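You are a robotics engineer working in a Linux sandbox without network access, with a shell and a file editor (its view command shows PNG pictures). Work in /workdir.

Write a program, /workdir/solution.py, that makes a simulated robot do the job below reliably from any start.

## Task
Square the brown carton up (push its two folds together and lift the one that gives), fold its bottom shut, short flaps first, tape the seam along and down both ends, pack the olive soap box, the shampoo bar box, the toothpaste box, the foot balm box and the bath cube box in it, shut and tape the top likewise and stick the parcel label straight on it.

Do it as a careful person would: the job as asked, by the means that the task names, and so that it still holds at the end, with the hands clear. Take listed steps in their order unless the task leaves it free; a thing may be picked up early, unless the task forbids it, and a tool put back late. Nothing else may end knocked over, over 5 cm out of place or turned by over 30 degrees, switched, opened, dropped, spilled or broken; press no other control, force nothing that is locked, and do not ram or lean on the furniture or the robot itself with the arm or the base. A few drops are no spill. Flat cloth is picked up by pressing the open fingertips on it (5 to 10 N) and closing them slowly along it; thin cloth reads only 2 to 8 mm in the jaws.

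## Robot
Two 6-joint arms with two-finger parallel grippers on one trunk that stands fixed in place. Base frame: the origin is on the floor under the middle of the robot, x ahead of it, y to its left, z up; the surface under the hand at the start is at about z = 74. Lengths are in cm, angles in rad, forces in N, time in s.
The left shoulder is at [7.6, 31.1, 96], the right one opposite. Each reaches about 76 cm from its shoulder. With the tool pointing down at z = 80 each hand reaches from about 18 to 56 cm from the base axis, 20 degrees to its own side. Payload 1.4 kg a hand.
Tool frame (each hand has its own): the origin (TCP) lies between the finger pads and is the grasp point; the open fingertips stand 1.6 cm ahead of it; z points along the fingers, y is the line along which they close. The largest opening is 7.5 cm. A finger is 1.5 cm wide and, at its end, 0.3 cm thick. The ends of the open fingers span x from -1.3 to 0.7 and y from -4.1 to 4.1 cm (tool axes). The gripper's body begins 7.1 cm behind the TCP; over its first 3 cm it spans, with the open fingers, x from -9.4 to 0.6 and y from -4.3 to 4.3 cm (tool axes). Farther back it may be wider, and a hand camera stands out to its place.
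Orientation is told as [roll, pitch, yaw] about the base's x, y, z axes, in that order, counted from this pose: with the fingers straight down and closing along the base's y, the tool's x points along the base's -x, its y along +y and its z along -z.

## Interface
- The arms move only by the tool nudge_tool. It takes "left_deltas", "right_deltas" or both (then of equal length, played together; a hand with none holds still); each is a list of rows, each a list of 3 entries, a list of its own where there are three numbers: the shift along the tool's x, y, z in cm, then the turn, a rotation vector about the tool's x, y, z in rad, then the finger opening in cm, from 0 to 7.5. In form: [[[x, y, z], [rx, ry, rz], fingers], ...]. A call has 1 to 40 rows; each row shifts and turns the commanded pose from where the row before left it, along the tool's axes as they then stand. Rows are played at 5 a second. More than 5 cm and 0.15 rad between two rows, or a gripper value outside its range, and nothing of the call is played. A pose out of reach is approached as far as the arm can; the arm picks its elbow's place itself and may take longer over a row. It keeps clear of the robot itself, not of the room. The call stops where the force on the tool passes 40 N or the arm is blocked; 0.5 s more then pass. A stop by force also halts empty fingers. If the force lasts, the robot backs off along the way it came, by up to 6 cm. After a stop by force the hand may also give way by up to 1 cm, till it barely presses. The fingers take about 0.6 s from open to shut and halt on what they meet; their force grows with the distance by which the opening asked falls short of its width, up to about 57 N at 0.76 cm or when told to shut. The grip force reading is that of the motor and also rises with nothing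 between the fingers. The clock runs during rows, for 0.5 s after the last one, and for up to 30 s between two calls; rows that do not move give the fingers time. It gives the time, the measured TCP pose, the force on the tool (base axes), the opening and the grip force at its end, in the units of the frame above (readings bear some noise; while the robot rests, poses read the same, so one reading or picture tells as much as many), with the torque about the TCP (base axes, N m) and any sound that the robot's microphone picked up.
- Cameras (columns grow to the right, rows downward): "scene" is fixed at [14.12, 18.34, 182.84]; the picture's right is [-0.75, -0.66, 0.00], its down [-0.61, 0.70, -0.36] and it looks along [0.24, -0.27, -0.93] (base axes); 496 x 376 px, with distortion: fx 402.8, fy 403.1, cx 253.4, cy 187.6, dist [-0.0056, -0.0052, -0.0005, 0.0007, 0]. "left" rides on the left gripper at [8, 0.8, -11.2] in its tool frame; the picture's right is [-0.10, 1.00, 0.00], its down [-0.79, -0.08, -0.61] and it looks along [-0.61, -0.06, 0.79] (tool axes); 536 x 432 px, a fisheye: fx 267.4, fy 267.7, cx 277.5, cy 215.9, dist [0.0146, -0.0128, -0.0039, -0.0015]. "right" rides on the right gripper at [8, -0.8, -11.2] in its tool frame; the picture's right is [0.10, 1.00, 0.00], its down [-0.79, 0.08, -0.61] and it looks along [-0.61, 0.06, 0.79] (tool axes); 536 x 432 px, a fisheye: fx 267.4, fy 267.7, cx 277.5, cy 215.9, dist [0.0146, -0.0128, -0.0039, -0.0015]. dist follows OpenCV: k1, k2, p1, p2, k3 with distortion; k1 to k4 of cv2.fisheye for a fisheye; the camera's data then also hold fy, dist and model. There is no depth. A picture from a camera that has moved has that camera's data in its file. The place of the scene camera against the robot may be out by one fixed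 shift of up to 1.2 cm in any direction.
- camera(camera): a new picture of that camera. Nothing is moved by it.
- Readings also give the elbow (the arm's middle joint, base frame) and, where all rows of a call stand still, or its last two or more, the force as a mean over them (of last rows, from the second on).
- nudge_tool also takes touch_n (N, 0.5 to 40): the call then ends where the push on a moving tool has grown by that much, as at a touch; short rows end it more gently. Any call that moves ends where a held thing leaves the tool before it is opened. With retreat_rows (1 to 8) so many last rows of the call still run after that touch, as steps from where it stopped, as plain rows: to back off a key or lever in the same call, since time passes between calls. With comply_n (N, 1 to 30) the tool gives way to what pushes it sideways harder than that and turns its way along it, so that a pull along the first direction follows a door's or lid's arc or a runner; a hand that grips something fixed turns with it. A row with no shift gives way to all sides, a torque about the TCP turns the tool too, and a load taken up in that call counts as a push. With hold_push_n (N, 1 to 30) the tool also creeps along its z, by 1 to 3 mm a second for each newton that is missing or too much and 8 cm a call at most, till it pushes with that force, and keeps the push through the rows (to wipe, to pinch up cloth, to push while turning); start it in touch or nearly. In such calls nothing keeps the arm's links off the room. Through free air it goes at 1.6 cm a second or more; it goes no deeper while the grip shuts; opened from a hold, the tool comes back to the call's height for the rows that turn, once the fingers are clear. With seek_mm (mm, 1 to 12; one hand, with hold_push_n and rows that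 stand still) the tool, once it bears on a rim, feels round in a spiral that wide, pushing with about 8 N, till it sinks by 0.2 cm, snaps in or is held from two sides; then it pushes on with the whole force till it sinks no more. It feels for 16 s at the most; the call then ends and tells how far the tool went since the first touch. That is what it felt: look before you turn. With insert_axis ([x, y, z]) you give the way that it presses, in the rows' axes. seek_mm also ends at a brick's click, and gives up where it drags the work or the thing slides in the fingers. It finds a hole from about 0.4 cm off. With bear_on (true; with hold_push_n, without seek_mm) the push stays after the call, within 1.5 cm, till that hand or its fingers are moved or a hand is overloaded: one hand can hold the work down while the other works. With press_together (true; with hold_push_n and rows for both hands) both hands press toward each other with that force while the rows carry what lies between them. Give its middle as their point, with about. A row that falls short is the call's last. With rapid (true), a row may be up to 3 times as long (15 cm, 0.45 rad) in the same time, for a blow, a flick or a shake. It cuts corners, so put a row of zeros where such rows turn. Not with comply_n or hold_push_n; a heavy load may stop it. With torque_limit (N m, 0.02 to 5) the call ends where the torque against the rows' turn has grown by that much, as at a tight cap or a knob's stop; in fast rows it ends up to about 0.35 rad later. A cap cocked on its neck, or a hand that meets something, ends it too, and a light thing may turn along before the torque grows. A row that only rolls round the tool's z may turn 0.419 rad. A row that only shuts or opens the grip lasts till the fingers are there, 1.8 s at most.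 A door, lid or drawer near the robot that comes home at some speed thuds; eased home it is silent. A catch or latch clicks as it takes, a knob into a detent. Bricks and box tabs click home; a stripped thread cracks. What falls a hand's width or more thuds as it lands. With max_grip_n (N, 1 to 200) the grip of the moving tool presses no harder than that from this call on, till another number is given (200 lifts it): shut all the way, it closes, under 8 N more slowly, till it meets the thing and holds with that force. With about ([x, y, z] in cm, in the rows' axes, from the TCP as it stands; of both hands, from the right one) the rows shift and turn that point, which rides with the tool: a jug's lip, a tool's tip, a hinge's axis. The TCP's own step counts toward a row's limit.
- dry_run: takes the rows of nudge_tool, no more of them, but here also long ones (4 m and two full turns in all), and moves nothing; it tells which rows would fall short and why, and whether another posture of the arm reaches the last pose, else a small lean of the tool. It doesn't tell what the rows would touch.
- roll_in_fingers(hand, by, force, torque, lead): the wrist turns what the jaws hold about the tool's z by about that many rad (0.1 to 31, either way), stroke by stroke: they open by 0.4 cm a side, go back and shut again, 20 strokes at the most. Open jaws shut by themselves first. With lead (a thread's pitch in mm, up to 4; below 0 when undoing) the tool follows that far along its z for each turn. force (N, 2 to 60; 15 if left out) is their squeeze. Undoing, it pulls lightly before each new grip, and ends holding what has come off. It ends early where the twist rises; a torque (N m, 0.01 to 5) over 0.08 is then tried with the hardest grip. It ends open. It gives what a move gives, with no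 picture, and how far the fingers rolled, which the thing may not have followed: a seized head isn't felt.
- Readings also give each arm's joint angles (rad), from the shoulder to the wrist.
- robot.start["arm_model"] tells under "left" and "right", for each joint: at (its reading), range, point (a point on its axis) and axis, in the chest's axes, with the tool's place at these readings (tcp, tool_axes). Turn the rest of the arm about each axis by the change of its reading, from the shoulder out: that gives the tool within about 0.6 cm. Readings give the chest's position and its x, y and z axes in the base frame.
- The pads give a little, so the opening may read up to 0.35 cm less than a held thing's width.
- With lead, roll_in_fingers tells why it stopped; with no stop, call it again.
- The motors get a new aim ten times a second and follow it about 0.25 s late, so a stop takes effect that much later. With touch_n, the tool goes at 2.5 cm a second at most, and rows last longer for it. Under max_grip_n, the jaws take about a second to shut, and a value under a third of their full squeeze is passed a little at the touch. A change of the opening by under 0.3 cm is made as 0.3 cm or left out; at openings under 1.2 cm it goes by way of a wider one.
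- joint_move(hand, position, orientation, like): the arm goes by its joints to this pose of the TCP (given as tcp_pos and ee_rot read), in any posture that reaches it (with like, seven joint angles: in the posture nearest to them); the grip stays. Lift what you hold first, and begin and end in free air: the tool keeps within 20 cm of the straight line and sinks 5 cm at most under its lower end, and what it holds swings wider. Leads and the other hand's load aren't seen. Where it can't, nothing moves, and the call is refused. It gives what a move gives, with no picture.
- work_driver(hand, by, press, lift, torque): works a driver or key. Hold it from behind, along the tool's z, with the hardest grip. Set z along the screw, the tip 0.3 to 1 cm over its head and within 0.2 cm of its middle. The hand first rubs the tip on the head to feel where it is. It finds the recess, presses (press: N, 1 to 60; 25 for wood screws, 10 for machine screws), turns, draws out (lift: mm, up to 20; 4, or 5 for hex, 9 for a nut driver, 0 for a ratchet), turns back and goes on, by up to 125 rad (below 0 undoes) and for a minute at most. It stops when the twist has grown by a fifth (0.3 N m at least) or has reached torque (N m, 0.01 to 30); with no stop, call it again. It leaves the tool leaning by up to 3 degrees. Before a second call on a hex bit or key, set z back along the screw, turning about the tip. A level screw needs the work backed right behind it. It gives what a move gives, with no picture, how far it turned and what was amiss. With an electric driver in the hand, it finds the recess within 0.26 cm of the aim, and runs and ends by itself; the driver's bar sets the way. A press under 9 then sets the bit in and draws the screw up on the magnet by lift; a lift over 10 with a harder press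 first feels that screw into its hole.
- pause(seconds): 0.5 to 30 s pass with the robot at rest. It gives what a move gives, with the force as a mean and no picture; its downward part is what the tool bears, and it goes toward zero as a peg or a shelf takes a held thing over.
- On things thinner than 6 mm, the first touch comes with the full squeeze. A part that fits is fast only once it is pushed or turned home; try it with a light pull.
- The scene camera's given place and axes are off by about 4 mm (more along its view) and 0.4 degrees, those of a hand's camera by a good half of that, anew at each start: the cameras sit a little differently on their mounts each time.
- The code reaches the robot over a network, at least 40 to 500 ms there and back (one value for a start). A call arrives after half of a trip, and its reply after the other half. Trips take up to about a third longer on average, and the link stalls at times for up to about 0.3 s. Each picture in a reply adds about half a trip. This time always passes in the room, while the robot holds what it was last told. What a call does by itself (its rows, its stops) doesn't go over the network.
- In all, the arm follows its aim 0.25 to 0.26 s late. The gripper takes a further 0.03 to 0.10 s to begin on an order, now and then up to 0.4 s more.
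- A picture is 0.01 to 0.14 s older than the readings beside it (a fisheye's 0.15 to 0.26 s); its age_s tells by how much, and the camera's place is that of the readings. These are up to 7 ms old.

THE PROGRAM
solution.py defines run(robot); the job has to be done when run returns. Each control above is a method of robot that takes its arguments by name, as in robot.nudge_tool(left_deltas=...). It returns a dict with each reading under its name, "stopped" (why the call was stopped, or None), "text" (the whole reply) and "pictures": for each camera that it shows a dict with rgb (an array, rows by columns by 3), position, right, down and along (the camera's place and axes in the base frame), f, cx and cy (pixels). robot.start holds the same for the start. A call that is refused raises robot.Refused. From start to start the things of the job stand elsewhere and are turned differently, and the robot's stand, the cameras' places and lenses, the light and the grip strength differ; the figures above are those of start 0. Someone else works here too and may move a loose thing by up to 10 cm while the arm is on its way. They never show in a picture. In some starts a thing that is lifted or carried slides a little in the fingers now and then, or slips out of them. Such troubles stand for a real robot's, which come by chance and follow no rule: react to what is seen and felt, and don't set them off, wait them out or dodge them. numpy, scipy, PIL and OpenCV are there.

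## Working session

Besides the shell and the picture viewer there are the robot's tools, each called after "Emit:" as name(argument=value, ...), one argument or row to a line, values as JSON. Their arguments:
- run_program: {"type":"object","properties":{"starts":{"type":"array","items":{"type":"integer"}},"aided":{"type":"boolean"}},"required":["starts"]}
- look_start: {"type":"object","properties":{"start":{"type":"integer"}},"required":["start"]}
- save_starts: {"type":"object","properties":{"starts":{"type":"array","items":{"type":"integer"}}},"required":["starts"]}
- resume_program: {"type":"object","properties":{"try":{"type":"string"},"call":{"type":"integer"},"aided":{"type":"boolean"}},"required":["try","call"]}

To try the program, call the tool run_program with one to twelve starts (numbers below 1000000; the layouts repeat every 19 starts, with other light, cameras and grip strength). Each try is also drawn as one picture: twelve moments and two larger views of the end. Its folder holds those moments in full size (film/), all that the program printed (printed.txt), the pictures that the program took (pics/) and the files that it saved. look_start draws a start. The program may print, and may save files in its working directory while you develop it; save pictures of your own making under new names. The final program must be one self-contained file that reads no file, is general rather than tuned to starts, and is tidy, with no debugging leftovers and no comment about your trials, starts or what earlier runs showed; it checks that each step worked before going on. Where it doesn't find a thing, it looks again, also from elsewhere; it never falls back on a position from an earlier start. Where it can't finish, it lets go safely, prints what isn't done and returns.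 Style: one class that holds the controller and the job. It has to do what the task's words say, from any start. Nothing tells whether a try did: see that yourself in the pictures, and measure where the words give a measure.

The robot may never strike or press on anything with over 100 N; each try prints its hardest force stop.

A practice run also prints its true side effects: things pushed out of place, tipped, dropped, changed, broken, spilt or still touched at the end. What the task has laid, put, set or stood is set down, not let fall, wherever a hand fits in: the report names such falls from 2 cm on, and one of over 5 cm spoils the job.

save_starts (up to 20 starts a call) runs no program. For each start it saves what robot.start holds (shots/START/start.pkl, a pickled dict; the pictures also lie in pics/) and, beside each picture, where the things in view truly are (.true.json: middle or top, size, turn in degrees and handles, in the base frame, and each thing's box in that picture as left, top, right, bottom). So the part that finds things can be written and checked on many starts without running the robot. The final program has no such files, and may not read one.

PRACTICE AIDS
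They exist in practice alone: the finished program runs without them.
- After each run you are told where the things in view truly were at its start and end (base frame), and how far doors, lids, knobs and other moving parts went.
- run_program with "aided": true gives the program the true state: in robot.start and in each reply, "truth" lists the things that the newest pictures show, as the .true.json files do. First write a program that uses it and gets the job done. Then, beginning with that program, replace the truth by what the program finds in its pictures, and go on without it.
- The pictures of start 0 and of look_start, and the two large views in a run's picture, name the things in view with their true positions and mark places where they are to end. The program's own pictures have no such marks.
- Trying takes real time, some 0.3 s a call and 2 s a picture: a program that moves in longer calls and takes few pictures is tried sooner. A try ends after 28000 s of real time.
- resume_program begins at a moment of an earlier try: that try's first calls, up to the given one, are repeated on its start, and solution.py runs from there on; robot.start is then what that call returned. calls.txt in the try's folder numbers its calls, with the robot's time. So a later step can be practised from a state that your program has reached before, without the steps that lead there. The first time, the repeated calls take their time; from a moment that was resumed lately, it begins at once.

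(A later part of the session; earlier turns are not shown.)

```bash
cd /workdir; cat src/b_sight.py
```

```text
# ---- pictures ----
# A picture: its tint (log of red and of blue over green) and its light (log), both against the table's grey;
# the camera's place, axes (columns: right, down, along) and lens; the balls that cover the robot's arms.
View = namedtuple("View", "tint light position R lens balls")
TINTS = {"card": (0.21, -0.32), "tape": (0.42, -0.60), "handle": (-0.30, 0.32), "olive soap box": (-0.38, -0.41),
         "shampoo bar box": (-0.44, -0.04), "foot balm box": (0.52, -0.70), "bath cube box": (0.26, 0.47)}
SHEET = Block(np.array([8.6, 0.0, 86.1]), turned([0, 1, 0], 35.6), np.array([0.1, 21.0, 14.85]))  # the leaflet


def developed(picture, balls):
    logs = np.log(cv2.GaussianBlur(np.asarray(picture["rgb"], np.float32), (0, 0), 0.6) + 6)
    tint, light = logs[..., [0, 2]] - logs[..., [1]], logs.mean(-1)
    pale = (light > 3.9) & (np.abs(tint - [0.05, -0.07]).max(-1) < 0.16)
    counts, reds, blues = np.histogram2d(*tint[pale].T, bins=60, range=[[-0.3, 0.3]] * 2)
    red, blue = np.unravel_index(ndimage.gaussian_filter(counts, 1.5).argmax(), counts.shape)
    tint -= np.array([reds[red], blues[blue]], np.float32) + 0.005
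    grey = pale & (np.abs(tint).max(-1) < 0.04)
    u, _, v = np.linalg.svd(np.column_stack([picture[axis] for axis in ("right", "down", "along")]))
    lens = (np.array([picture["f"], picture.get("fy", picture["f"])]), np.array([picture["cx"], picture["cy"]]),
            np.array(picture.get("dist", np.zeros(5)), float), picture.get("model") == "fisheye")
    return View(tint, light - (np.median(light[grey]) if grey.any() else 4.8), np.array(picture["position"], float),
                u @ v, lens, balls)


def through_lens(lens, local):
    """The pixels of points that are given in the camera's axes."""
    focal, centre, k, fisheye = lens
    if fisheye:
        r = np.hypot(local[..., 0], local[..., 1]) + 1e-9
        angle = np.minimum(np.arctan2(r, local[..., 2]), 1.35)
        return local[..., :2] * (angle * np.polyval([*k[3::-1], 1], angle ** 2) / r)[..., None] * focal + centre
    x, y = (np.clip(local[..., axis] / np.maximum(local[..., 2], 1e-3), -1.5, 1.5) for axis in (0, 1))
    rr = x * x + y * y
    stretch = 1 + rr * (k[0] + rr * (k[1] + rr * k[4])) + 2 * k[2] * y + 2 * k[3] * x
    return np.stack([x * stretch + k[3] * rr, y * stretch + k[2] * rr], -1) * focal + centre


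def project(view, points):
    return through_lens(view.lens, (points - view.position) @ view.R)


def sight_lines(view, pixels):
    focal, centre, _, fisheye = view.lens
    flat = (pixels - centre) / focal
    for _ in range(4):
        r = np.linalg.norm(flat, axis=-1, keepdims=True) + 1e-9
        local = np.concatenate([flat * np.sin(r) / r, np.cos(r)] if fisheye else [flat, 1 + 0 * r], -1)
        flat = flat + (pixels - through_lens(view.lens, local)) / focal
    return unit(local) @ view.R.T


def at_height(view, pixels, z):
    lines = sight_lines(view, np.asarray(pixels, float))
    return view.position + lines * (z - view.position[2]) / np.minimum(lines[..., 2:], -0.05)


def sampled(image, pixels, outside=0.0):
    return ndimage.map_coordinates(image, np.moveaxis(pixels[..., ::-1], -1, 0), order=1, cval=outside)


def likeness(view, colour):
    """How much each pixel has of a colour, from 0 to 1."""
    if colour == "white":
        return np.clip((view.light - 0.05) / 0.3, 0, 1) * (np.abs(view.tint).max(-1) < 0.22)
    if colour == "pale":
        steps = np.uint8(np.clip(60 * view.light + 180, 0, 255))
        around = (cv2.medianBlur(steps, 161 if view.lens[3] else 45) - 180.0) / 60
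        return np.clip((view.light - around - 0.06) / 0.28, 0, 1) * (np.abs(view.tint).max(-1) < 0.16)
    if colour == "print":
        paper = np.float32(likeness(view, "white"))
        sheet = cv2.morphologyEx(paper, cv2.MORPH_CLOSE, cv2.getStructuringElement(cv2.MORPH_ELLIPSE, (21, 21)))
        return sheet * np.clip(cv2.GaussianBlur(sheet - paper, (0, 0), 12) / 0.08 - 0.6, 0, 1)
    if colour == "dark":
        return np.clip((-0.3 - view.light) / 0.5, 0, 1)
    tint = np.array(TINTS[colour], np.float32)
    share = view.tint @ tint / (tint @ tint)
    astray = np.abs(view.tint @ [-tint[1], tint[0]]) / (tint @ tint) / np.maximum(share, 0.5)
    return np.clip(1.25 * share - 0.15, 0, 1) * np.clip(2.2 - 4 * astray, 0, 1)


def first_hits(blocks, eye, lines):
    """For each sight line: how far it goes, the block that it meets (-1: none), and the normal of that face."""
    centres, axes, halves = (np.array(part) for part in zip(*blocks))
    origins = np.einsum("mi,mij->mj", eye - centres, axes)
    ways = np.einsum("ni,mij->nmj", lines, axes) + 1e-12
    spans = np.abs(halves / ways)
    entries = -origins / ways - spans
    far = entries.max(-1)
    far[(far > (entries + 2 * spans).min(-1)) | (far < 0)] = 1e4
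    rows, met = np.arange(len(lines)), far.argmin(1)
    return far[rows, met], np.where(far[rows, met] < 1e4, met, -1), axes[met, :, entries[rows, met].argmax(-1)]


def in_sight(view, points, screens=()):
    """Which points lie in the picture and are hidden neither by the arms nor by these blocks."""
    pixels, off = project(view, points), points - view.position
    far, size = np.linalg.norm(off, axis=1), np.array(view.light.shape[::-1])
    seen = (pixels > 3).all(1) & (pixels < size - 4).all(1) & (off @ view.R[:, 2] > 0.45 * far)
    centres, radii = view.balls[:, :3] - view.position, view.balls[:, 3]
    ahead = unit(off) @ centres.T
    seen &= ~((ahead > 0) & (ahead < far[:, None]) & (dot(centres, centres) - ahead ** 2 < radii ** 2)).any(1)
    return seen & (first_hits(screens, view.position, unit(off))[0] > far - 0.3) if len(screens) else seen


def visible_edges(view, blocks, colours, screens):
    """Points on the edges that show: their blocks, their places in them, the way across each edge in the picture,
    and whether that way leads out of the block's colour."""
    owners, places, ways = [], [], []
    for owner, block in enumerate(blocks):
        step = 5 * np.linalg.norm(block.centre - view.position) / view.lens[0][0]
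        for axis in np.flatnonzero(block.half > 0.3 * step):
            count = int(min(2 * block.half[axis] / step + 2, 24))
            grid = np.meshgrid(*(np.linspace(-1, 1, 2 * count + 1)[1::2] if k == axis else (-1, 1) for k in range(3)))
            places.append(np.stack(grid, -1).reshape(-1, 3))
            owners += [owner] * 4 * count
            ways += [block.R[:, axis]] * 4 * count
    owners, places = np.array(owners), np.vstack(places)
    points = placed(blocks, owners, places)
    pixels, far = project(view, points), np.linalg.norm(points - view.position, axis=1)
    along = project(view, points + 0.1 * np.array(ways)) - pixels
    across = unit(along[:, ::-1] * [1, -1] + 1e-9)
    (far_a, a, face_a), (far_b, b, face_b) = (
        first_hits(blocks, view.position, sight_lines(view, pixels + side * 0.3 * across)) for side in (1, -1))
    kinds = np.array([*colours, ""])
    rim = (kinds[a] == kinds[owners]) != (kinds[b] == kinds[owners])
    fold = (a >= 0) & (b >= 0) & ((np.abs(dot(face_a, face_b)) < 0.9) | (np.abs(far_a - far_b) > 1.5))
    keep = (rim | fold) & (np.minimum(far_a, far_b) > far - 0.6) & in_sight(view, points, screens)
    return owners[keep], places[keep], (across * np.where(kinds[a] == kinds[owners], -1, 1)[:, None])[keep], rim[keep]


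def placed(blocks, owners, places):
    centres, axes, halves = (np.array(part)[owners] for part in zip(*blocks))
    return centres + np.einsum("nij,nj->ni", axes, places * halves)


Fit = namedtuple("Fit", "values covariance support count")


def fit_edges(model, colours, mean, spread, screens=(), folds=0.5, rounds=5):
    """The values at which a model's edges lie on those of a picture. `model` gives the view and blocks of these
    colours for any values, which are known beforehand by their mean and spread."""
    values = mean = np.asarray(mean, float)
    prior, shades = np.diag(np.square(spread)), {colour: likeness(model(mean)[0], colour) for colour in set(colours)}
    steps, known = 0.02 * np.sqrt(np.diag(prior)), np.linalg.inv(prior)
    for level in np.geomspace(1.0, 0.06, rounds):
        view, blocks = model(values)
        owners, places, across, rim = visible_edges(view, blocks, colours, screens)
        if len(owners) < 8:
            return Fit(mean, prior, 0.0, 0)
        points = placed(blocks, owners, places)
        pixels, far = project(view, points), np.median(np.linalg.norm(points - view.position, axis=1))
        shifts = [model(values + step) for step in np.diag(steps)]
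        levers = np.column_stack([dot(project(v, placed(b, owners, places)) - pixels, across) for v, b in shifts]) / steps
        widths = np.clip(level * np.sqrt(dot(levers @ prior, levers)), 1.0, 25.0)
        offsets = np.arange(-int(2.5 * widths.max()) - 3, int(2.5 * widths.max()) + 3.1, 0.5)
        line = pixels[:, None] + offsets[:, None] * across[:, None]
        strength = np.abs(ndimage.gaussian_filter1d(sampled(view.light, line), 1.5, order=1))
        strength = folds * strength / (strength + 0.04) * (strength / ndimage.maximum_filter1d(strength + 1e-6, 7)) ** 2
        for colour, shade in shades.items():
            mine = rim & (np.array(colours)[owners] == colour)
            fall = np.maximum(-ndimage.gaussian_filter1d(sampled(shade, line[mine]), 2.0, order=1), 0)
            strength[mine] = np.minimum(fall / 0.11, 1.3) ** 2 + 0.4 * strength[mine]
        change = np.zeros(len(mean))
        for narrowing in np.geomspace(1.0, 0.4, 8):
            width = np.maximum(widths * narrowing, 0.9)[:, None]
            mass = strength ** 2 * np.exp(-0.5 * ((offsets - (levers @ change)[:, None]) / width) ** 2)
            total = mass.sum(1) + 1e-9
            weights = total / (total + 0.8) / (1.5 * (width[:, 0] ** 2 + 0.2))
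            covariance = np.linalg.inv(levers.T * weights @ levers + known)
            change = covariance @ (levers.T @ (weights * (mass @ offsets) / total) + known @ (mean - values))
        values = values + change
        near = np.abs(offsets - (levers @ change)[:, None]) < max(1.1, 0.17 * view.lens[0][0] / far)
        support, count = np.minimum((strength * near).max(1), 0.7)[rim].sum() / 0.7 / max(rim.sum(), 1), int(rim.sum())
    return Fit(values, covariance, support, count)


def level_block(x, y, z, size, yaw=0.0):
    return Block(np.array([x, y, z], float), turned(UP, yaw), np.array(size, float) / 2)


def moved(blocks, x, y, yaw):
    R = turned(UP, yaw)
    return [Block(R @ block.centre + [x, y, 0], R @ block.R, block.half) for block in blocks]


def looks_of(name):
    """A thing's parts by colour, from the lowest up, as it lies at the origin."""
    if name in BOXES:
        return [(name if name in TINTS else "pale", [level_block(0, 0, TABLE + BOXES[name][2] / 2, BOXES[name])])]
    if name == "gun":
        roll, hub = ([level_block(3.7, 1.05, z, (wide, 0.27 * wide, high), yaw) for yaw in range(0, 180, 30)]
                     for wide, z, high in ((10.4, 76.9, 4.9), (6.9, 79.4, 0.1)))
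        handle = [level_block(-8.9, -1.66, 76.9, size) for size in ((12.8, 2.2, 2.5), (12.8, 1.4, 3.3))]
        return [("handle", handle), ("tape", roll), ("handle", hub)]
    if name == "feeder":
        return [("dark", [level_block(2.6, 0, 77.7, (11.8, 12, 7.4))]), ("white", [level_block(0, 0, 81.5, LABEL)])]
    if name == "leaflet":
        return [("print", [SHEET])]
    return [("card", [level_block(0, 0, 74.5, (39, 26, 1.0))])]


def bulk_of(name):
    """The room that a thing takes up, as it lies at the origin."""
    if name == "leaflet":
        return [Block(np.array([8.6, 0.0, 86.1]), turned([0, 1, 0], 35.6), np.array([1.8, 22.5, 17.0]))]
    nose = [level_block(11.5, -3.6, 76.9, (7.6, 4.0, 5.8), -20)] if name == "gun" else []
    return [block for _, blocks in looks_of(name) for block in blocks][:8] + nose


def onto(view, points, z):
    """Where the sight lines to these points meet a level plane."""
    return view.position + (points - view.position) * (z - view.position[2]) / (points[..., 2:] - view.position[2])


def from_above(view, image, z, middle, reach, screens):
    """A picture laid onto a level plane, three pixels a centimetre, and where the table is in sight through it."""
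    across = np.arange(-reach, reach, 1 / 3)
    points = np.stack(np.broadcast_arrays(middle[0] + across, middle[1] + across[:, None], z), -1)
    seen = in_sight(view, onto(view, points[1::3, 1::3].reshape(-1, 3), TABLE), screens).reshape(len(points[1::3]), -1)
    seen = cv2.resize(seen.astype(np.float32), points.shape[:2], interpolation=cv2.INTER_NEAREST)
    return cv2.remap(image.astype(np.float32), project(view, points).astype(np.float32), None, cv2.INTER_LINEAR), seen


def search(view, parts, middle, reach, yaws, screens, askew=180):
    """Where within reach of a place a thing's parts best match a picture: how well, and the thing's x, y and yaw.
    It faces the robot to within `askew` degrees."""
    z = parts[-1][1][0].centre[2]

    def shadows(blocks, yaw):
        return [onto(view, corners([block]), z)[:, :2] - middle for block in moved(blocks, *middle, yaw)]

    radius = int(max(np.abs(shadows(blocks, yaw)).max() for _, blocks in parts for yaw in yaws)) + 3
    across = np.arange(-reach - radius, reach + radius, 1 / 3)
    bearings = np.degrees(np.arctan2(middle[1] + across[:, None], middle[0] + across))
    nearness = np.hypot(across[:, None], across) / reach
    layers = [from_above(view, likeness(view, colour), z, middle, reach + radius, screens) for colour, _ in parts]
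    found = []
    for yaw in yaws:
        score, masks = 0, np.zeros((len(parts), 6 * radius + 1, 6 * radius + 1), np.uint8)
        for mask, (_, blocks) in zip(masks, parts):
            for shadow in shadows(blocks, yaw):
                cv2.fillConvexPoly(mask, cv2.convexHull(np.int32(24 * (shadow + radius))), 1, shift=3)
        for k, (shade, seen) in enumerate(layers):
            ring = cv2.dilate(masks[k], cv2.getStructuringElement(cv2.MORPH_ELLIPSE, (11, 11)))
            alike = masks[[j > k or colour == parts[k][0] for j, (colour, _) in enumerate(parts)]]
            for sign, kernel in ((1, masks[k] & ~masks[k + 1:].any(0)), (-1, ring & ~alike.any(0))):
                total, weight = (cv2.filter2D(layer, -1, np.float32(kernel / max(kernel.sum(), 1)), borderType=cv2.BORDER_CONSTANT)
                                 for layer in (shade * seen, seen))
                score = score + sign * (total + 0.02 * (1 - sign)) / (weight + 0.04) * np.clip(2.5 * weight, 0, 1)
        score *= (np.abs(wrapped(bearings - yaw)) <= askew) * (nearness <= 1) * (1 - 0.1 * nearness ** 2)
        row, column = np.unravel_index(score.argmax(), score.shape)
        found.append((float(score.max()) / len(parts), middle[0] + across[column], middle[1] + across[row], yaw))
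    return max(found)


def table_outline(view, known):
    """The corners of what shows of the table, or is known to lie on it."""
    grey = (np.abs(cv2.GaussianBlur(view.tint, (0, 0), 1.5)).max(-1) < 0.035) & (np.abs(view.light + 0.13) < 0.35)
    shade, seen = from_above(view, grey, TABLE, (45, -10), 70, ())
    regions = ndimage.label(ndimage.binary_opening(shade * seen > 0.5, iterations=5))[0]
    largest = regions == 1 + np.bincount(regions.ravel())[1:].argmax()
    return cv2.convexHull(np.float32([*np.argwhere(largest)[:, ::-1] / 3 + [45 - 70, -10 - 70], *known]))


def shadow_of(view, blocks):
    """The pixels of the scene camera that these blocks cover."""
    mask = np.zeros(view.light.shape, np.uint8)
    for outline_ in project(view, corners(blocks)).reshape(-1, 8, 2):
        cv2.fillConvexPoly(mask, cv2.convexHull(np.int32(8 * outline_)), 1, shift=3)
    return mask


def card_evidence(view, others):
    """For each pixel of the scene camera: 1 where it shows the carton, -1 where it does not, 0 where there is no telling."""
    hidden = cv2.dilate(shadow_of(view, others), np.ones((5, 5), np.uint8))
    for pixel, ball in zip(project(view, view.balls[:, :3]), view.balls):
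        size = view.lens[0][0] * ball[3] / max((ball[:3] - view.position) @ view.R[:, 2], 10)
        cv2.circle(hidden, tuple(np.int32(pixel).tolist()), int(size), 1, -1)
    coloured = np.clip(np.linalg.norm(view.tint, axis=-1) / 0.1 - 2.2, 0, 1)
    return np.float32(2 * np.maximum(likeness(view, "card"), 0.75 * coloured) - 1) * (1 - hidden)


def match_carton(view, evidence, tube, reach):
    """Shifts a carton by up to `reach` to where it covers most of the evidence. Gives that sum, and the carton."""
    mask = shadow_of(view, panels(tube))
    x, y, wide, high = cv2.boundingRect(mask)
    if not wide:
        return -np.inf, tube
    slack = int(reach * view.lens[0][0] / np.linalg.norm(tube.centre - view.position))
    window = np.pad(evidence, slack)[y:y + high + 2 * slack, x:x + wide + 2 * slack]
    _, best, _, shift = cv2.minMaxLoc(cv2.matchTemplate(window, np.float32(mask[y:y + high, x:x + wide]), cv2.TM_CCORR))
    return best, tube._replace(centre=at_height(view, project(view, tube.centre) + shift - slack, tube.centre[2]))
```

```bash
cd /workdir; cat src/e_job.py; cat src/g_boxes.py
```

```text
    # ---------------------------------------------------------------- squaring and turning the carton

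    def start_job(self):
        self.carton = self.table = self.spots = self.gun_home = None
        self.poses, self.packed = {}, []
        self.carrying = dict.fromkeys(SIDE)

    @staticmethod
    def site(name):
        return np.array(SITES[name][:2]), SITES[name][2]

    def is_at(self, name, cm=2.5, degrees=7):
        place, yaw = self.site(name)
        return (np.linalg.norm(self.carton.centre[:2] - place) < cm
                and abs(wrapped(bearing(self.carton.R[:, 0]) - yaw, 180)) < degrees)

    def note(self, tube):
        """Takes the carton to be there and in that shape."""
        self.carton, parts = tube, panels(tube)
        spread = (corners(parts) - tube.centre) @ tube.R
        low, high = spread.min(0), spread.max(0)
        self.blocks.update({"carton": [Block(tube.centre + tube.R @ (low + high) / 2, tube.R, (high - low) / 2)],
                            "walls": parts[:8], "short flaps": parts[8::2], "long flaps": parts[9::2]})

    def square_up(self):
        """Pushes the two folds together, lifts the right one and bends the walls up."""
        flat = self.carton
        u = flat.R[:, 0]
        v = np.cross(UP, u)
        fold = {hand: np.array([*(flat.centre - 19.5 * side * u)[:2], TABLE]) for hand, side in SIDE.items()}

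        def prop(out, z=0.0, push=None, lean=30):
            return fingertip(fold["left"] - out * u + z * UP, leaning(u, lean, -v), 0.0, push)

        def lifter(out, z, push=None, lean=18):
            return fingertip(fold["right"] + out * u + z * UP, leaning(-u, lean, -v), 0.0, push)

        def arc(angle, press, drive=3.0, radius=16.1):
            spoke = turned(v, -angle) @ u
            return lifter(radius * spoke @ u - 16.1, 0.3 + radius * spoke[2], drive * np.cross(spoke, v) - press * spoke)

        def bend(*steps):
            aims = [arc(*step) for step in steps]
            self.move(left=[prop(0, 0, max(-aim.push @ u, 2) * u - 1.5 * UP, np.interp(step[0], [55, 85], [30, 39]))
                            for step, aim in zip(steps, aims)], right=aims, step=1.5)

        def span():
            return np.linalg.norm(self.point("left") - self.point("right"))

        self.travel(left=prop(2.5, 4), right=lifter(2.5, 4))
        for height, lean, force in ((0.72, 18, 24), (0.3, -12, 27), (0.85, 18, 27), (0.55, 18, 30), (0.0, -12, 30)):
            self.move(left=[prop(2.3, 0.5), prop(2.3, 0, -2 * UP)],
                      right=[lifter(2.3, 0.5, None, lean), lifter(2.3, 0, -2 * UP, lean)], step=1.5)
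            z = self.point("right")[2] - TABLE + height
            asked = z + 0.5
            for _ in range(3 if height else 0):
                self.move(right=lifter(2.3, asked, None, lean))
                error = self.point("right")[2] - TABLE - z
                if abs(error) < 0.08:
                    break
                asked -= error
            self.move(left=[prop(0, 0, -1.5 * UP), prop(0, 0, 6 * u - 1.5 * UP)],
                      right=[lifter(0, z, None, lean), lifter(0, z, -6 * u, lean)], step=0.8)
            apart = span()
            for hand in SIDE:
                fold[hand] += (self.point(hand) - fold[hand]) @ u * u
            self.move(left=[prop(0, 0, f * u - 1.5 * UP) for f in (12, force)],
                      right=[lifter(-0.2, z + h, -f * unit(39 * u + h * UP), lean) for f, h in ((12, 2), (force, 3.5))],
                      step=1.5, rest=2)
            self.dbg("pop")  #dbg
            bend((25, 16, 1.5), (40, 10, 2.5))
            print("   span", F([apart, span()]))  #dbg
            if span() < apart - 1.2:
                break
            self.move(left=[prop(0, 0, 8 * u), prop(0, 0, 4 * u), prop(2, 1)],
                      right=[lifter(-0.3, 4, -8 * u), lifter(0, 0.6, -4 * u), lifter(2, 1.5)], step=1.5)
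        else:
            raise Trouble("the carton does not open")
        bend((55, 8), (70, 8), (82, 8), (94, 8))
        self.wait(5)
        self.dbg("up")  #dbg
        bend((80, 4, 1.5), (65, 2, 0.5), (50, 0, 0), (40, 0, 0, 17.5))
        self.move(left=[prop(2, 0.5), prop(5, 6)], right=self.shifted("right", 4 * u + 3 * UP))
        centre = (fold["left"] + fold["right"]) / 2 + WIDE * (np.cos(np.radians(44)) - 1) * u
        self.note(on_table(flat._replace(centre=centre, shear=44.0)))

    def stand_up(self, place, yaw):
        """Takes the lying carton by the upper flap that is next to be shut, and stands it with that flap on top."""
        start, sag, ways = self.carton, 7.0, {}
        upper = 1 if start.R[2, 1] > 0 else 3
        axis = start.R[:, 2]
        hinge = np.cross(axis, UP)
        pivot = np.array([*start.centre[:2], TABLE]) + ((corners(panels(start)) - start.centre) @ axis).min() * axis

        def carried(tilt, t=0.0, lift=0.0, swing=0.0, goal=place):
            raised = pivot + turned(hinge, tilt) @ (start.centre - pivot)
            R = turned(UP, t * swing) @ turned(hinge, tilt + (90 - tilt) * t) @ start.R
            return on_table(start._replace(centre=(1 - t) * raised + t * np.array([*goal, 0.0]), R=R), lift)

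        def way(bend, swing, goal):
            stages = [(carried(share * (bend - sag)), share * sag) for share in (0, 0, 0.33, 0.67, 1)]
            stages += [(carried(bend - sag, t, lift, swing, goal), bent) for t, lift, bent in
                       ((0, 2.5, sag), *((t, 3.2, sag) for t in (0.2, 0.4, 0.6, 0.8)), (1, 2.2, sag), (1, 0, 2))]
            return [(side_of(tube, upper)[0], flap_of(tube, upper, -bent).R) for tube, bent in stages]

        def body_clears(along, sweep, bend, side):
            flap, balls = flap_of(start, upper), hand_balls(3.0)
            balls = balls[balls[:, 2] < -6]
            R = flap.R @ turned(AHEAD, sweep) @ frame(-UP, [0, side, 0])
            centres = flap.centre + flap.R @ [0, along, 1.4] + balls[:, :3] @ np.array([R.T, (turned(hinge, bend) @ R).T])
            return min((block_distance(block, centres) - balls[:, 3]).min() for block in panels(start)[8:]) > 0.2

        def plan(hand, grip, swing, goal):
            along, sweep, bend, side = grip
            if (bend, swing, goal) not in ways:
                ways[bend, swing, goal] = way(bend, swing, goal)
            stages = ways[bend, swing, goal]
            gaps = [7.5, *(0.8 + 4.3 * np.sin(np.radians(share * bend)) for share in (1, 0.9, 0.55, 0.2)), *[0.0] * 7]
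            aims = [Aim(crease + R @ [0, along, 5.3 + 0.1 * min(k, 4)],
                        stages[max(k, 4)][1] @ turned(AHEAD, sweep) @ frame(-UP, [0, side, 0]), gap)
                    for k, ((crease, R), gap) in enumerate(zip(stages, gaps))]
            return [aims[0]._replace(p=aims[0].p - 6 * aims[0].R[:, 2]), *aims, Aim(aims[-1].p + 4.5 * UP, aims[-1].R, 4.0)]

        swing = wrapped(yaw - bearing(start.R[:, 0]), 180)
        middle = (start.centre - side_of(start, upper)[0]) @ flap_of(start, upper).R[:, 1]
        goals = [(np.hypot(x, y) / 20, tuple(np.add(place, (x, y)))) for x, y in ((0, 0), (-3, 3), (-3, -3))
                 if not x or self.table_margin([np.add(place, (x, y))]) > 10]
        grips = [(cost, grip) for cost, grip in
                 choices(graded((-7, -3.5, 0, 3.5, 7), middle, 8), graded(range(-60, 61, 15), 0, 120),
                         graded((10, 20, 30, 40, 50), 10, 20), graded((1, -1))) if body_clears(*grip)]
        options = choices(grips, graded((swing, swing / 2, swing - np.copysign(180, swing)), swing, 100), goals)
        hand, option = self.choose(SIDE, plan, options, "stand the carton up", ignore=CARTON)
        aims = plan(hand, *option)
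        self.travel(**{hand: aims[0]})
        self.move(**{hand: aims[1]}, step=2.0)
        self.move(**{hand: aims[2]}, rest=1, max_grip_n=200)
        self.move(**{hand: aims[3:6]}, step=1.5)
        self.fingers(hand, 0.0, max_grip_n=40)
        self.dbg("gripped", hand)  #dbg
        if self.opening(hand) < 0.12:
            raise Trouble("the carton's flap is not in the fingers")
        self.carrying[hand] = "carton", None
        self.move(**{hand: aims[6:-2]}, step=2.5, turn=0.09)
        self.dbg("turned", hand)  #dbg
        self.carrying[hand] = None
        self.move(**{hand: aims[-2]}, step=0.8)
        self.dbg("down", hand)  #dbg
        self.fingers(hand, 4.0)
        self.move(**{hand: aims[-1]}, step=2.0)
        self.note(carried(0, 1, 0, *option[-2:]))

    def ends(self, tube, first=0):
        """Which of two facing sides of the carton each hand is to work on."""
        leftmost = max((first, first + 2), key=lambda k: side_of(tube, k)[0][1])
        return {"left": leftmost, "right": (leftmost + 2) % 4}

    def lead_by_flaps(self, short, *legs):
        """Takes the standing carton by two facing flaps through stages, and rests after each leg but the last."""
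        start, stages = self.carton, [tube for leg in legs for tube in leg]
        sides = self.ends(stages[len(stages) // 2 - 1], 0 if short else 1)

        def plan(hand, side, sweep, bend, offset):
            def grasp(tube, gap, back=0.0):
                crease, (out, along, up) = side_of(tube, sides[hand])[0], flap_of(tube, sides[hand], -bend).R.T
                R = turned(along, 1.4 * back * (bend > 0)) @ turned(out, sweep) @ frame(-up, side * along)
                return Aim(crease + offset * along + 5.8 * up - bend * 0.1 * (gap > 0) * out + back * UP, R, gap)

            return [grasp(start, 4.5, 4.8), grasp(start, 4.5), *(grasp(tube, 0.0) for tube in stages),
                    grasp(stages[-1], 3.2), grasp(stages[-1], 3.2, 4.8)]

        options = choices(graded((1, -1)), graded(range(-50, 51, 10), 0, 60), graded((0, 5, 10, 15), 0, 20),
                          graded((0,) if short else (-7, -3.5, 0, 3.5, 7), 0, 30))
        chosen = self.choose_pair(plan, options, "take the carton by its flaps", CARTON)
        aims = {hand: iter(plan(hand, *chosen[hand])) for hand in SIDE}

        def following(count):
            return {hand: list(itertools.islice(aims[hand], count)) for hand in SIDE}

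        self.travel(**following(1))
        self.move(**following(1), step=2.0)
        self.move(**{hand: self.aim[hand]._replace(gap=0.0) for hand in SIDE}, rest=4, max_grip_n=45)
        self.dbg("gripped", *SIDE)  #dbg
        if min(self.opening(hand) for hand in SIDE) < 0.12:
            raise Trouble("the carton's flaps are not in the fingers")
        for leg in legs:
            self.move(**following(len(leg)), step=2.0, turn=0.08)
            self.dbg("led", *SIDE)  #dbg
            if leg is not legs[-1]:
                self.wait(10)
        self.move(**following(1), rest=2)
        self.move(**following(1), step=2.0)
        self.note(stages[-1])

    def on_the_way(self, place, yaw, t, shear):
        """The standing carton, so far on its way to a place."""
        start = self.carton
        return start._replace(centre=(1 - t) * start.centre + t * np.array([*place, start.centre[2]]), shear=shear,
                              R=turned(UP, t * wrapped(yaw - bearing(start.R[:, 0]), 180)) @ start.R)

    def shear_square(self, place, yaw):
        """Bends the standing carton past square, so that it stays square, and sets it there."""
        shear = self.carton.shear
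        most = 138 if shear < 90 else 65
        past = [self.on_the_way(place, yaw - 0.35 * (angle - 90), 1, angle) for angle in np.linspace(90, most, 3)]
        self.lead_by_flaps(True, [self.on_the_way(place, yaw, 0.5, (shear + 90) / 2), *past], past[1::-1])

    def swing_round(self, place, yaw):
        self.lead_by_flaps(False, [self.on_the_way(place, yaw, t, 90.0) for t in (0.25, 0.5, 0.75, 1)])

    def tip_over(self):
        """Lays the standing carton on its side: the left hand pushes, the right one stops its foot and lets it down."""
        _, d, n = self.seam()
        start = self.carton
        shift = next((far for far in range(4, 11) if self.table_margin([(start.centre + (far - 21) * n)[:2]]) > 5.5), 11)
        half, height = WIDE + CARD, 2 * HINGE[1] + FLAP + CARD / 2
        foot = np.array([*start.centre[:2], TABLE]) + (shift - half) * n

        def tipped(angle):
            turn = turned(d, -angle)
            return start._replace(centre=foot + turn @ (start.centre + shift * n - foot), R=turn @ start.R)

        def stop(hand, spin, lean, sweep):
            R = tilted(spin, lean, sweep, n)
            return [fingertip(foot + along * n + z * UP, R, 0.0)
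                    for along, z in ((-shift - 3.5, 4.0), (-shift - 2, 1.6), (-0.3, 1.6), (-4, 3.0))]

        def tip(hand, option, angle, off=0.0):
            spot = ((2 * half + 0.3 + off) * n + (height - 2.0) * UP if hand == "left" else
                    (2 * half - 4.5) * n + (height + 1.8 + off) * UP)
            return fingertip(foot + turned(d, -angle) @ spot, tilted(*option, -SIDE[hand] * n), 0.0)

        def plan(hand, *option):
            return [tip(hand, option, angle, 1.5) for angle in
                    ((0, 20, 35, 50, 50, 50) if hand == "left" else (20, 20, 35, 50, 70, 90))]

        options = choices(graded(range(0, 360, 30)), graded(range(20, 71, 10), 50, 80), graded(range(-45, 46, 15), 0, 90))
        self.blocks["walls"] = [panels(tipped(17))[k] for k in range(12)]
        stopping = stop("right", *self.choose(["right"], lambda *o: stop(*o)[2:], options, "stop the carton's foot",
                                              ignore=("carton", "short flaps", "long flaps"), need=-0.5, enough=0.5)[1])
        self.note(start)
        chosen = self.choose_pair(plan, options, "tip the carton", CARTON, count=20)

        def both(*angles):
            return {hand: [tip(hand, chosen[hand], angle) for angle in angles] for hand in SIDE}

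        self.travel(left=tip("left", chosen["left"], 0, 3.0), right=stopping[0])
        self.move(right=stopping[1:3], step=1.2)
        self.dbg("slid", "right")  #dbg
        self.move(left=both(0, 7, 14, 19)["left"], step=1.0)
        self.dbg("tilted", *SIDE)  #dbg
        self.note(tipped(19))
        self.move(right=stopping[3], step=2.0)
        self.travel(right=tip("right", chosen["right"], 19, 2.0), ignore=("carton",))
        self.move(**both(*range(22, 51, 7)), step=1.2)
        self.dbg("over", *SIDE)  #dbg
        self.move(right=both(58, 66, 74, 82, 90)["right"], step=1.2)
        self.dbg("down", *SIDE)  #dbg
        self.move(left=self.shifted("left", 4 * UP + 2 * n), right=tip("right", chosen["right"], 88, 4.0))
        self.note(on_table(tipped(90)))

    # ---------------------------------------------------------------- the boxes

    @staticmethod
    def box_grip(box, quarter, pitch, offset, twist=0.0):
        """The tool's pose at a box, and the box's width between the fingers."""
        x = turned(UP, 90 * quarter) @ box.R[:, 0]
        R = turned(UP, twist) @ leaning(x, pitch, x)
        spot = box.centre + offset * x + (box.half[2] - 0.3) * UP
        return Aim(spot, R, 7.5), 2 * box.half[1 - quarter % 2]

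    @staticmethod
    def before(aim, share):
        """An aim on the way to a grip, from which the hand's camera sees the box."""
        return aim._replace(p=aim.p + share * (2.5 * UP - 5.5 * aim.R[:, 2]))

    @staticmethod
    def as_load(box, aim):
        r = box.half.min()
        spread = [np.linspace(r - half, half - r, int(half / r + 0.99)) for half in box.half]
        centres = (box.centre + np.array(list(itertools.product(*spread))) @ box.R.T - aim.p) @ aim.R
        return Load(np.column_stack([centres, np.full(len(centres), r + 0.2)]), (box.centre - aim.p) @ aim.R, 0.7)

    def box_grips(self, name, hand, twists=(0,)):
        """The ways in which a hand can take a box, the best first."""
        box = self.blocks[name][0]

        def plan(_, *option):
            aim = self.box_grip(box, *option)[0]
            return [self.before(aim, 1.0), self.before(aim, 0.5), aim, aim._replace(p=aim.p + 6 * UP)]

        spare = min(box.half[0] - 1.6, 2.6)
        options = choices(graded((0, 1, 2, 3) if box.half[0] < 3 else (0, 2)), graded(range(-50, 21, 10), -20, 200),
                          graded((-spare, 0, spare), 0, 10), graded(twists, 0, 25))
        return self.ranked(hand, plan, options, (name,), need=0.2, enough=1.0, count=len(options))

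    def pick(self, hand, name, grip):
        """Takes a box and lifts it."""
        aim = self.box_grip(self.blocks[name][0], *grip)[0]
        self.travel(**{hand: self.before(aim, 1.0)}, rest=2)
        self.confirm(name, hand)
        box = self.blocks[name][0]
        aim, width = self.box_grip(box, *grip)
        self.move(**{hand: [self.before(aim, 0.6), aim]}, step=2.0)
        self.fingers(hand, 0.0, rest=5, max_grip_n=14)
        self.dbg("picked " + name, hand)  #dbg
        if abs(self.opening(hand) - width) > 0.6:
            raise Trouble(f"the {name} is not in the fingers")
        self.held[hand], self.carrying[hand] = self.as_load(box, self.box_grip(box, *grip[:3])[0]), (name, grip)
        del self.blocks[name]
        self.move(**{hand: self.shifted(hand, 6 * UP)}, step=2.0)

    def let_go(self, hand, name, box, gap):
        self.held[hand] = self.carrying[hand] = None
        self.fingers(hand, gap)
        self.blocks[name], self.poses[name] = [box], np.array([*box.centre[:2], bearing(box.R[:, 0])])

    def pack(self, name):
        """Sets a box down at its place in the carton, leaning so that the hand keeps to the carton's middle."""
        hand, box = "left", self.blocks[name][0]
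        along, side, inner, roll, height = PLACES[name]
        _, d, across = self.seam()
        floor = np.array([*self.carton.centre[:2], TABLE + 2 * CARD + height])

        def setting(grip, tilt, up, share=1.0, back=0.0):
            aim, width = self.box_grip(box, *grip[:3])
            lying = turned(UP, bearing(d) - bearing(box.R[:, 0]) - 90 * grip[0])
            turn = turned(d, -side * roll * share) @ turned(across, tilt) @ lying
            low = ((corners([box]) - box.centre) @ turn[2]).min()
            aside = side * (inner + width / 2) * across
            centre = floor + (along - back) * d + share * aside * np.cos(np.radians(1.6 * roll)) + (up - low) * UP
            flat = Block(floor + along * d + aside + box.half[2] * UP, lying @ box.R, box.half)
            return Aim(centre + turn @ (aim.p - box.centre), turn @ aim.R, width + 1.1), flat

        def plan(_, grip, tilt, back):
            return [setting(grip, tilt, *step)[0] for step in
                    ((0.5,), (2, 1, back), (4.5, 1, back), (7.5, 0.75, back), (10.5, 0.5, back), (19.3 - height, 0.3, back))]

        grips = [(-score, option) for score, option, _ in self.box_grips(name, hand)]
        options = choices(grips, graded((-8, -4, 0, 4, 8), 0, 40), graded((0, -0.8), 0, 10))
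        option = self.choose([hand], plan, options, "pack the " + name, ignore=("carton", *BOXES), need=0.1, enough=3)[1]
        aims = plan(hand, *option)
        print("      clear", [self.nearest(hand, a) for a in aims], "tcp", F([(aims[0].p - floor) @ v for v in (d, across, UP)]))  #dbg
        self.pick(hand, name, option[0])
        self.travel(left=aims[-1]._replace(gap=0.0))
        self.move(left=[aim._replace(gap=0.0) for aim in aims[-2::-1]], step=2.0)
        self.dbg("set " + name, hand)  #dbg
        self.let_go(hand, name, setting(*option[:2], 0)[1], aims[0].gap)
        self.move(left=[self.shifted(hand, 2.5 * UP), *aims[3:]])

    def put_aside(self, hand, name):
        """Sets a box down in a free spot: beside the site with the left hand, or within that hand's reach."""
        box = level_block(*self.poses[name][:2], TABLE + BOXES[name][2] / 2, BOXES[name], self.poses[name][2])

        def lying(spot, turn):
            return level_block(*spot[:2], box.centre[2], BOXES[name], bearing(spot - SHOULDERS["left"]) + turn)

        def cost(spot, turn):
            points = outline([lying(spot, turn)], 3.0)
            if hand == "left" and points[:, 1].min() < 19 or self.table_margin([spot[:2]]) < box.half[0] + 3:
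                return np.inf
            far = {each: np.linalg.norm((spot - SHOULDERS[each])[:2]) for each in SIDE}
            return (max(6 - self.room(points, (name,)), 0) ** 2 / 9 + abs(turn) / 60
                    + (abs(far["left"] - 42) if hand == "left" else max(far.values()) - 45) / 12)

        def setting(grip, spot, turn, half):
            aim, flat = self.box_grip(box, *grip[:3])[0], lying(spot, turn + half - 90 * (grip[0] % 2))
            return Aim(flat.centre + flat.R @ box.R.T @ (aim.p - box.centre), flat.R @ box.R.T @ aim.R, 7.5), flat

        def plan(_, grip, place, half):
            aim = setting(grip, *place, half)[0]
            return [aim, aim._replace(p=aim.p + 6 * UP)]

        if self.held[hand]:
            grips = [(0.0, self.carrying[hand][1])]
        else:
            twists = (0, -15, 15) + (-24, 24) * int(box.half[1] < 2)
            grips = [(-score, option) for score, option, _ in self.box_grips(name, hand, twists)[:6]]
        places = sorted(((cost(spot, turn), (tuple(spot), turn)) for spot in self.spots for turn in (0, -30, 30, -60, 60)))
        options = choices(grips, [place for place in places[:60] if place[0] < 4], graded((0, 180)))
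        option = self.choose([hand], plan, options, "move the " + name, ignore=(name,), need=0.3, enough=1.0)[1]
        if not self.held[hand]:
            self.pick(hand, name, option[0])
        down, over = plan(hand, *option)
        self.travel(**{hand: over._replace(gap=0.0)})
        self.move(**{hand: down._replace(gap=0.0)}, step=2.0)
        self.let_go(hand, name, setting(option[0], *option[1], option[2])[1], 7.5)
        self.move(**{hand: over})
        self.dbg_thing(name, self.poses[name])  #dbg
```

```bash
cd /workdir; cat src/h_clear.py src/i_gun.py src/j_label.py; cat w/e42.py
```

```text
    # ---------------------------------------------------------------- making room

    def room(self, points, ignore=()):
        """The least distance of these points from the things."""
        return min(block_distance(block, points).min() for name, blocks in self.blocks.items()
                   if name not in (*ignore, "robot") for block in blocks)

    def table_margin(self, points):
        return min(cv2.pointPolygonTest(self.table, (float(x), float(y)), True) for x, y in points)

    def drag(self, name):
        """Presses on a box that is too far off to be taken, and draws it nearer."""
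        box = self.blocks[name][0]

        def plan(hand, toward, far, *posture):
            R = tilted(*posture, unit((box.centre - SHOULDERS[hand]) * [1, 1, 0]))
            top, way = box.centre + box.half[2] * UP, heading(toward)
            return [fingertip(top + along * way + z * UP, R, 0.0, -push * UP + pull * way) for along, z, push, pull in
                    ((0, 3, 0, 0), (0, 0, 4, 0), (far, 0, 4, 2), (far, 3, 0, 0))]

        def cost(toward, far):
            points = outline([box]) + np.linspace(0.3, 1, 4)[:, None, None] * far * heading(toward)
            nearest = np.linalg.norm((box.centre + far * heading(toward) - SHOULDERS["left"])[:2])
            return nearest / 5 + 3 * max(1.5 - self.room(points, (name,)), 0)

        ways = sorted((cost(toward, far), (toward, far)) for toward in range(60, 241, 15) for far in (5, 8, 11))
        options = [(price, (*way, *posture)) for price, (way, *posture) in
                   choices(ways[:6], graded((180, 0)), graded(range(30, 76, 5), 30, 60), graded((0,)))]
        hand, option = self.choose(SIDE, plan, options, "reach the " + name, ignore=(name,), enough=1.0)
        aims = plan(hand, *option)
        self.travel(**{hand: aims[0]})
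        self.move(**{hand: aims[1:]}, step=1.2)
        self.locate(name)

    def fetch(self, name):
        """Brings a box to the left of the site, if need be by way of the right hand."""
        for _ in range(4):
            try:
                return self.put_aside("left", name)
            except NoWay:
                self.park("left")
            try:
                if np.linalg.norm(self.poses[name][:2] - SHOULDERS["left"][:2]) < 52:
                    raise NoWay
                self.put_aside("right", name)
                self.park("right")
            except NoWay:
                self.drag(name)
        raise Trouble(f"the {name} cannot be fetched")

    def clear_site(self, wait=False):
        """Moves the boxes that are in the carton's way, and those that are far off."""
        def far(name):
            return np.linalg.norm(self.poses[name][:2] - SHOULDERS["left"][:2])

        for name in sorted(set(BOXES) - set(self.packed), key=far):
            if corners(self.blocks[name])[:, 1].min() < 17 or far(name) > 58:
                try:
                    self.fetch(name)
                except NoWay:
                    if not wait:
                        raise

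    def place_flat(self):
        """Brings the flat carton to where both hands reach its folds."""
        def cost(pose):
            sweep = moved([level_block(0, 0, 78, (39, 26, 8)), level_block(0, 0, 78, (52, 8, 8))], *pose)
            off = (pose - [*place, yaw + 2.5 * (pose[0] - place[0])]) / [4.0, 6.0, 5.0]
            return off @ off + max(2.5 - self.room(outline(sweep), CARTON), 0) ** 2

        place, yaw = self.site("flat")
        best = min((np.array([*place + [x, y], yaw + 2.5 * x]) for x in (-3.5, -2, 0, 2) for y in range(-4, 11, 2)), key=cost)
        for _ in range(3):
            self.locate("flat")
            if cost(self.poses["flat"]) < cost(best) + 1.2:
                return
            self.slide_flat(best[:2], best[2])
        self.locate("flat")

    def slide_flat(self, place, yaw):
        """Presses on the flat carton with both hands and slides it to a place, round what is in the way."""
        start = self.carton
        shift, swing = np.array([*(place - start.centre[:2]), 0.0]), wrapped(yaw - bearing(start.R[:, 0]))

        def slid(x, y, turn):
            return start._replace(centre=start.centre + shift * [x, y, 0], R=turned(UP, turn * swing) @ start.R)

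        def way(via):
            return [slid(*shares) for shares in (*np.linspace(0, via, 4)[1:], *np.linspace(via, 1, 4)[1:])]

        def worth(via):
            rooms = [min(self.room(outline(panels(tube)), CARTON), 3.0) for tube in way(via)]
            return sum(rooms) - np.abs(np.array(via) - 0.5).sum()

        stages = way(max(itertools.product((0.5, 0.0, 1.0), repeat=3), key=worth))

        def plan(hand, along, *posture):
            def pressing(tube, z, push):
                spot = np.array([*(tube.centre - SIDE[hand] * along * tube.R[:, 0])[:2], TABLE + 3 * CARD + z])
                R = tube.R @ start.R.T @ tilted(*posture, heading(-40 * SIDE[hand]))
                return fingertip(spot, R, 2.0, -push * UP)

            aims = [pressing(tube, 0, 7) for tube in (start, *stages)]
            pulls = [b._replace(push=b.push + 2.2 * unit(b.p + b.R @ TIP - a.p - a.R @ TIP + 1e-6))
                     for a, b in itertools.pairwise(aims)]
            return [pressing(start, 4, 0), aims[0], *pulls, aims[-1], pressing(stages[-1], 0, 0), pressing(stages[-1], 4, 0)]

        options = choices(graded((8, 12, 16), 12, 30), graded((0, 180)), graded(range(0, 51, 10), 0, 60), graded((0,)))
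        chosen = self.choose_pair(plan, options, "slide the flat carton", CARTON, need=0.0, enough=0.0)
        aims = {hand: plan(hand, *chosen[hand]) for hand in SIDE}
        self.travel(**{hand: aims[hand][0] for hand in SIDE})
        self.confirm("flat", "scene")
        self.move(**{hand: aims[hand][1] for hand in SIDE}, step=1.5)
        self.dbg("pressed", *SIDE)  #dbg
        self.move(**{hand: aims[hand][2:-3] for hand in SIDE}, step=1.5, rest=2)
        self.dbg("slid", *SIDE)  #dbg
        self.move(**{hand: aims[hand][-3:] for hand in SIDE}, step=1.5)
        self.set_pose("flat", [*place, yaw])

    # ---------------------------------------------------------------- the tape gun

    @staticmethod
    def gun_aim(centre, R, lean=18, side=1, gap=0.0):
        """The tool at the gun's handle, leaning toward its nose; for taping, with the camera on that side (1)."""
        hold = leaning(AHEAD, lean, side * AHEAD)
        return Aim(centre + R @ GUN_GRIP, R @ hold, gap, None, hold.T @ (GUN_ROLLER - GUN_GRIP))

    def at_gun(self, pose, grip, *heights, gap=0.0):
        """The aims at and over the gun as it lies there."""
        return [self.gun_aim(np.array([*pose[:2], 76.9 + z]), turned(UP, pose[2]), *grip, gap) for z in heights]

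    def take_gun(self, grip=(18, 1), lift=8):
        self.travel(right=self.at_gun(self.poses["gun"], grip, 8, gap=6.0), rest=2)
        self.confirm("gun", "right")
        if self.gun_home is None:
            self.gun_home = self.poses["gun"]
        self.move(right=self.at_gun(self.poses["gun"], grip, 4, 0, gap=6.0), step=2.0)
        self.fingers("right", 3.2, rest=1, max_grip_n=200)
        self.fingers("right", 0.0)
        self.dbg("gun", "right")  #dbg
        if abs(self.opening("right") - 2.2) > 0.4:
            raise Trouble("the tape gun's handle is not in the fingers")
        hold = self.gun_aim(np.zeros(3), np.eye(3), *grip)
        balls = np.column_stack([(GUN_BALLS[:, :3] - hold.p) @ hold.R, GUN_BALLS[:, 3]])
        self.held["right"] = Load(balls, (np.array([1.0, 0.0, -0.3]) - hold.p) @ hold.R, 4.5)
        self.carrying["right"] = "gun", grip
        del self.blocks["gun"]
        self.move(right=self.at_gun(self.poses["gun"], grip, lift), step=2.0)

    def lay_gun(self, pose, lift=7):
        over, near, down = self.at_gun(pose, self.carrying["right"][1], lift, 1.5, 0)
        self.travel(right=over)
        self.move(right=near, step=2.0)
        self.move(right=down._replace(push=-5.5 * UP), step=0.5)
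        self.held["right"] = self.carrying["right"] = None
        self.move(right=down)
        self.fingers("right", 6.0)
        self.set_pose("gun", pose)
        self.move(right=self.shifted("right", 8 * UP))
        self.dbg_thing("gun", pose)  #dbg

    def shift_gun(self, pose):
        """Lays the gun there, by whichever grip serves both places."""
        def plan(_, *grip):
            return [aim for place in (self.poses["gun"], pose) for aim in self.at_gun(place, grip, 8, 0, gap=6.0)]

        options = choices(graded((10, 20, 30, 40), 20, 40), graded((-1, 1)))
        self.take_gun(self.choose(["right"], plan, options, "move the tape gun", ignore=("gun", "table", *CARTON))[1], 4)
        self.lay_gun(pose, 4)

    def ready_gun(self):
        """Sees to it that the gun lies out of the way, and such that the hand can take it for taping."""
        def plan(_, *pose):
            return self.at_gun(pose, (18, 1), 8, 0, gap=6.0)

        def fits(pose, slack):
            points = outline(moved(bulk_of("gun"), *pose)[::8], 4.0)
            return (self.rate("right", plan("right", *pose), ("gun", "table", *CARTON))[0] > 0.02 + 0.06 * slack
                    and block_distance(site, points).min() > 2 * slack and self.room(points, ("gun",)) > 3 * slack - 1
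                    and (not slack or self.table_margin([pose[:2]]) > min(margin, 6)))

        home = self.poses["gun"]
        site = level_block(*self.site("flat")[0], TABLE, (36, 52, 20))
        margin = self.table_margin([home[:2]])
        if not fits(home, 0):
            options = choices(graded(range(-12, 13, 3), 0, 10), graded(range(-21, 10, 3), 0, 10), graded(range(0, 71, 5), 0, 40))
            pose = next((home + change for _, change in options if fits(home + change, 1)), None)
            if pose is None:
                raise Trouble("there is no room for the tape gun")
            self.shift_gun(pose)

    def return_gun(self):
        """Lays the gun back where it was."""
        for _ in range(3):
            self.locate("gun")
            off = self.poses["gun"] - self.gun_home
            if np.hypot(*off[:2]) < 2.0 and abs(wrapped(off[2])) < 12:
                return
            self.shift_gun(self.gun_home)
        raise Trouble("the tape gun does not come to lie where it was")

    # ---------------------------------------------------------------- the label

    @staticmethod
    def pinch(spot, way, posture, gap=0.0):
        """The aim that has the fingertips over and under a level sheet, whose far end lies that way."""
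        skew, pitch, side = posture
        z = turned(UP, skew) @ way
        return fingertip(spot, turned(np.cross(UP, way), pitch) @ frame(z, side * np.cross(UP, z)), gap)

    def peeling(self, posture):
        """The aims that take the label by its free end and draw it off the feeder."""
        middle, way = np.array([*self.poses["feeder"][:2], 81.5]), heading(self.poses["feeder"][2])
        return [self.pinch(middle - (4 + back) * way + z * UP, way, posture, gap) for back, z, gap in
                ((7, 1.5, 2.5), (3.5, 0, 2.5), (0, 0, 2.5), (3, 1, 0.0), (8, 7, 0.0), (9, 13, 0.0))]

    def label_place(self, side):
        """The label's middle, on a long flap of the shut carton."""
        return self.seam()[0] + 3.0 * side * self.carton.R[:, 1]

    def laying(self, posture, side, end):
        """The aims that set the label's far end on the carton, lower it and draw the fingers off it."""
        way = end * self.seam()[1]
        far = self.label_place(side) + LABEL[0] / 2 * way
        steps = [(45, 0, 4, 0.0), *((angle, 0, 0, 0.0) for angle in (45, 35, 25, 15, 8)),
                 (8, 0, 0.7, 1.5), (8, 5, 0.7, 1.5), (8, 5, 5, 1.5)]
        return [self.pinch(far - (9.5 * heading(angle)[0] + back) * way + (9.5 * heading(angle)[1] + z) * UP, way, posture, gap)
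                for angle, back, z, gap in steps]

    def fetch_label(self):
        """Takes the label off the feeder and lays it on the carton."""
        self.locate("feeder")
        postures = choices(graded(range(-30, 31, 10), 0, 60), graded((20, 27, 34), 27, 20), graded((-1, 1)))
        postures = [(-score, option) for score, option, _ in
                    self.ranked("right", lambda _, *o: self.peeling(o), postures, ("feeder",), count=len(postures))]
        options = choices(postures, graded((1, -1), 1, 2), graded((-1, 1)))
        option = self.choose(["right"], lambda _, *o: self.laying(*o), options, "lay the label", ignore=CARTON)[1]
        self.travel(right=self.peeling(option[0])[0], rest=2)
        self.confirm("feeder", "right")
        aims = self.peeling(option[0])
        self.move(right=aims[1:3], step=1.2, rest=1)
        self.fingers("right", 0.0, rest=5, max_grip_n=30)
        self.dbg_label("pinched")  #dbg
        self.move(right=aims[3:], step=1.2)
        self.dbg_label("peeled")  #dbg
        droop = self.aim["right"].R.T @ (heading(self.poses["feeder"][2]) - 0.8 * UP)
        self.held["right"] = Load(np.array([(*(TIP + far * droop), 3.0) for far in (3, 6)]), TIP, 0.0)
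        aims = self.laying(*option)
        self.travel(right=aims[0], ignore=CARTON[:1])
        self.held["right"] = None
        self.dbg_label("over")  #dbg
        self.move(right=aims[1:6], step=1.0, rest=1)
        self.dbg_label("laid")  #dbg
        self.move(right=aims[6], rest=3)
        self.move(right=aims[7:], step=1.0)
        self.dbg_label("left")  #dbg
        return self.label_place(option[1])

    def press_label(self, middle):
        """Presses the label on, from its middle out."""
        d = self.seam()[1]

        def plan(_, spin, lean):
            R = tilted(spin, lean, 0, d)
            return [fingertip(middle + along * d + z * UP, R, 4.0, -push * UP) for along in (0, 4.3, -4.3)
                    for z, push in ((2, 0), (0, 0), (0, 12), (0, 0), (2, 0))]

        options = choices(graded((0, 180)), graded(range(-30, 31, 10), 0, 40))
        hand, option = self.choose(SIDE, plan, options, "press the label on", ignore=CARTON)
        aims = plan(hand, *option)
        self.travel(**{hand: aims[0]}, ignore=CARTON[:1])
        self.move(**{hand: aims[1:]}, step=1.2)
        self.dbg_label("pressed")  #dbg

def run(robot):
    stages(robot, [("survey", Dev.survey), ("room", Dev.make_room), ("open", Dev.open_carton), ("fold1", Dev.fold_shut), ("tape1", Dev.tape_shut),
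                   ("turn", Dev.turn_over), ("pack", Dev.pack_boxes), ("fold2", Dev.fold_shut), ("tape2", Dev.tape_shut), ("gun", Dev.return_gun), ("label", Dev.stick_label)])
```

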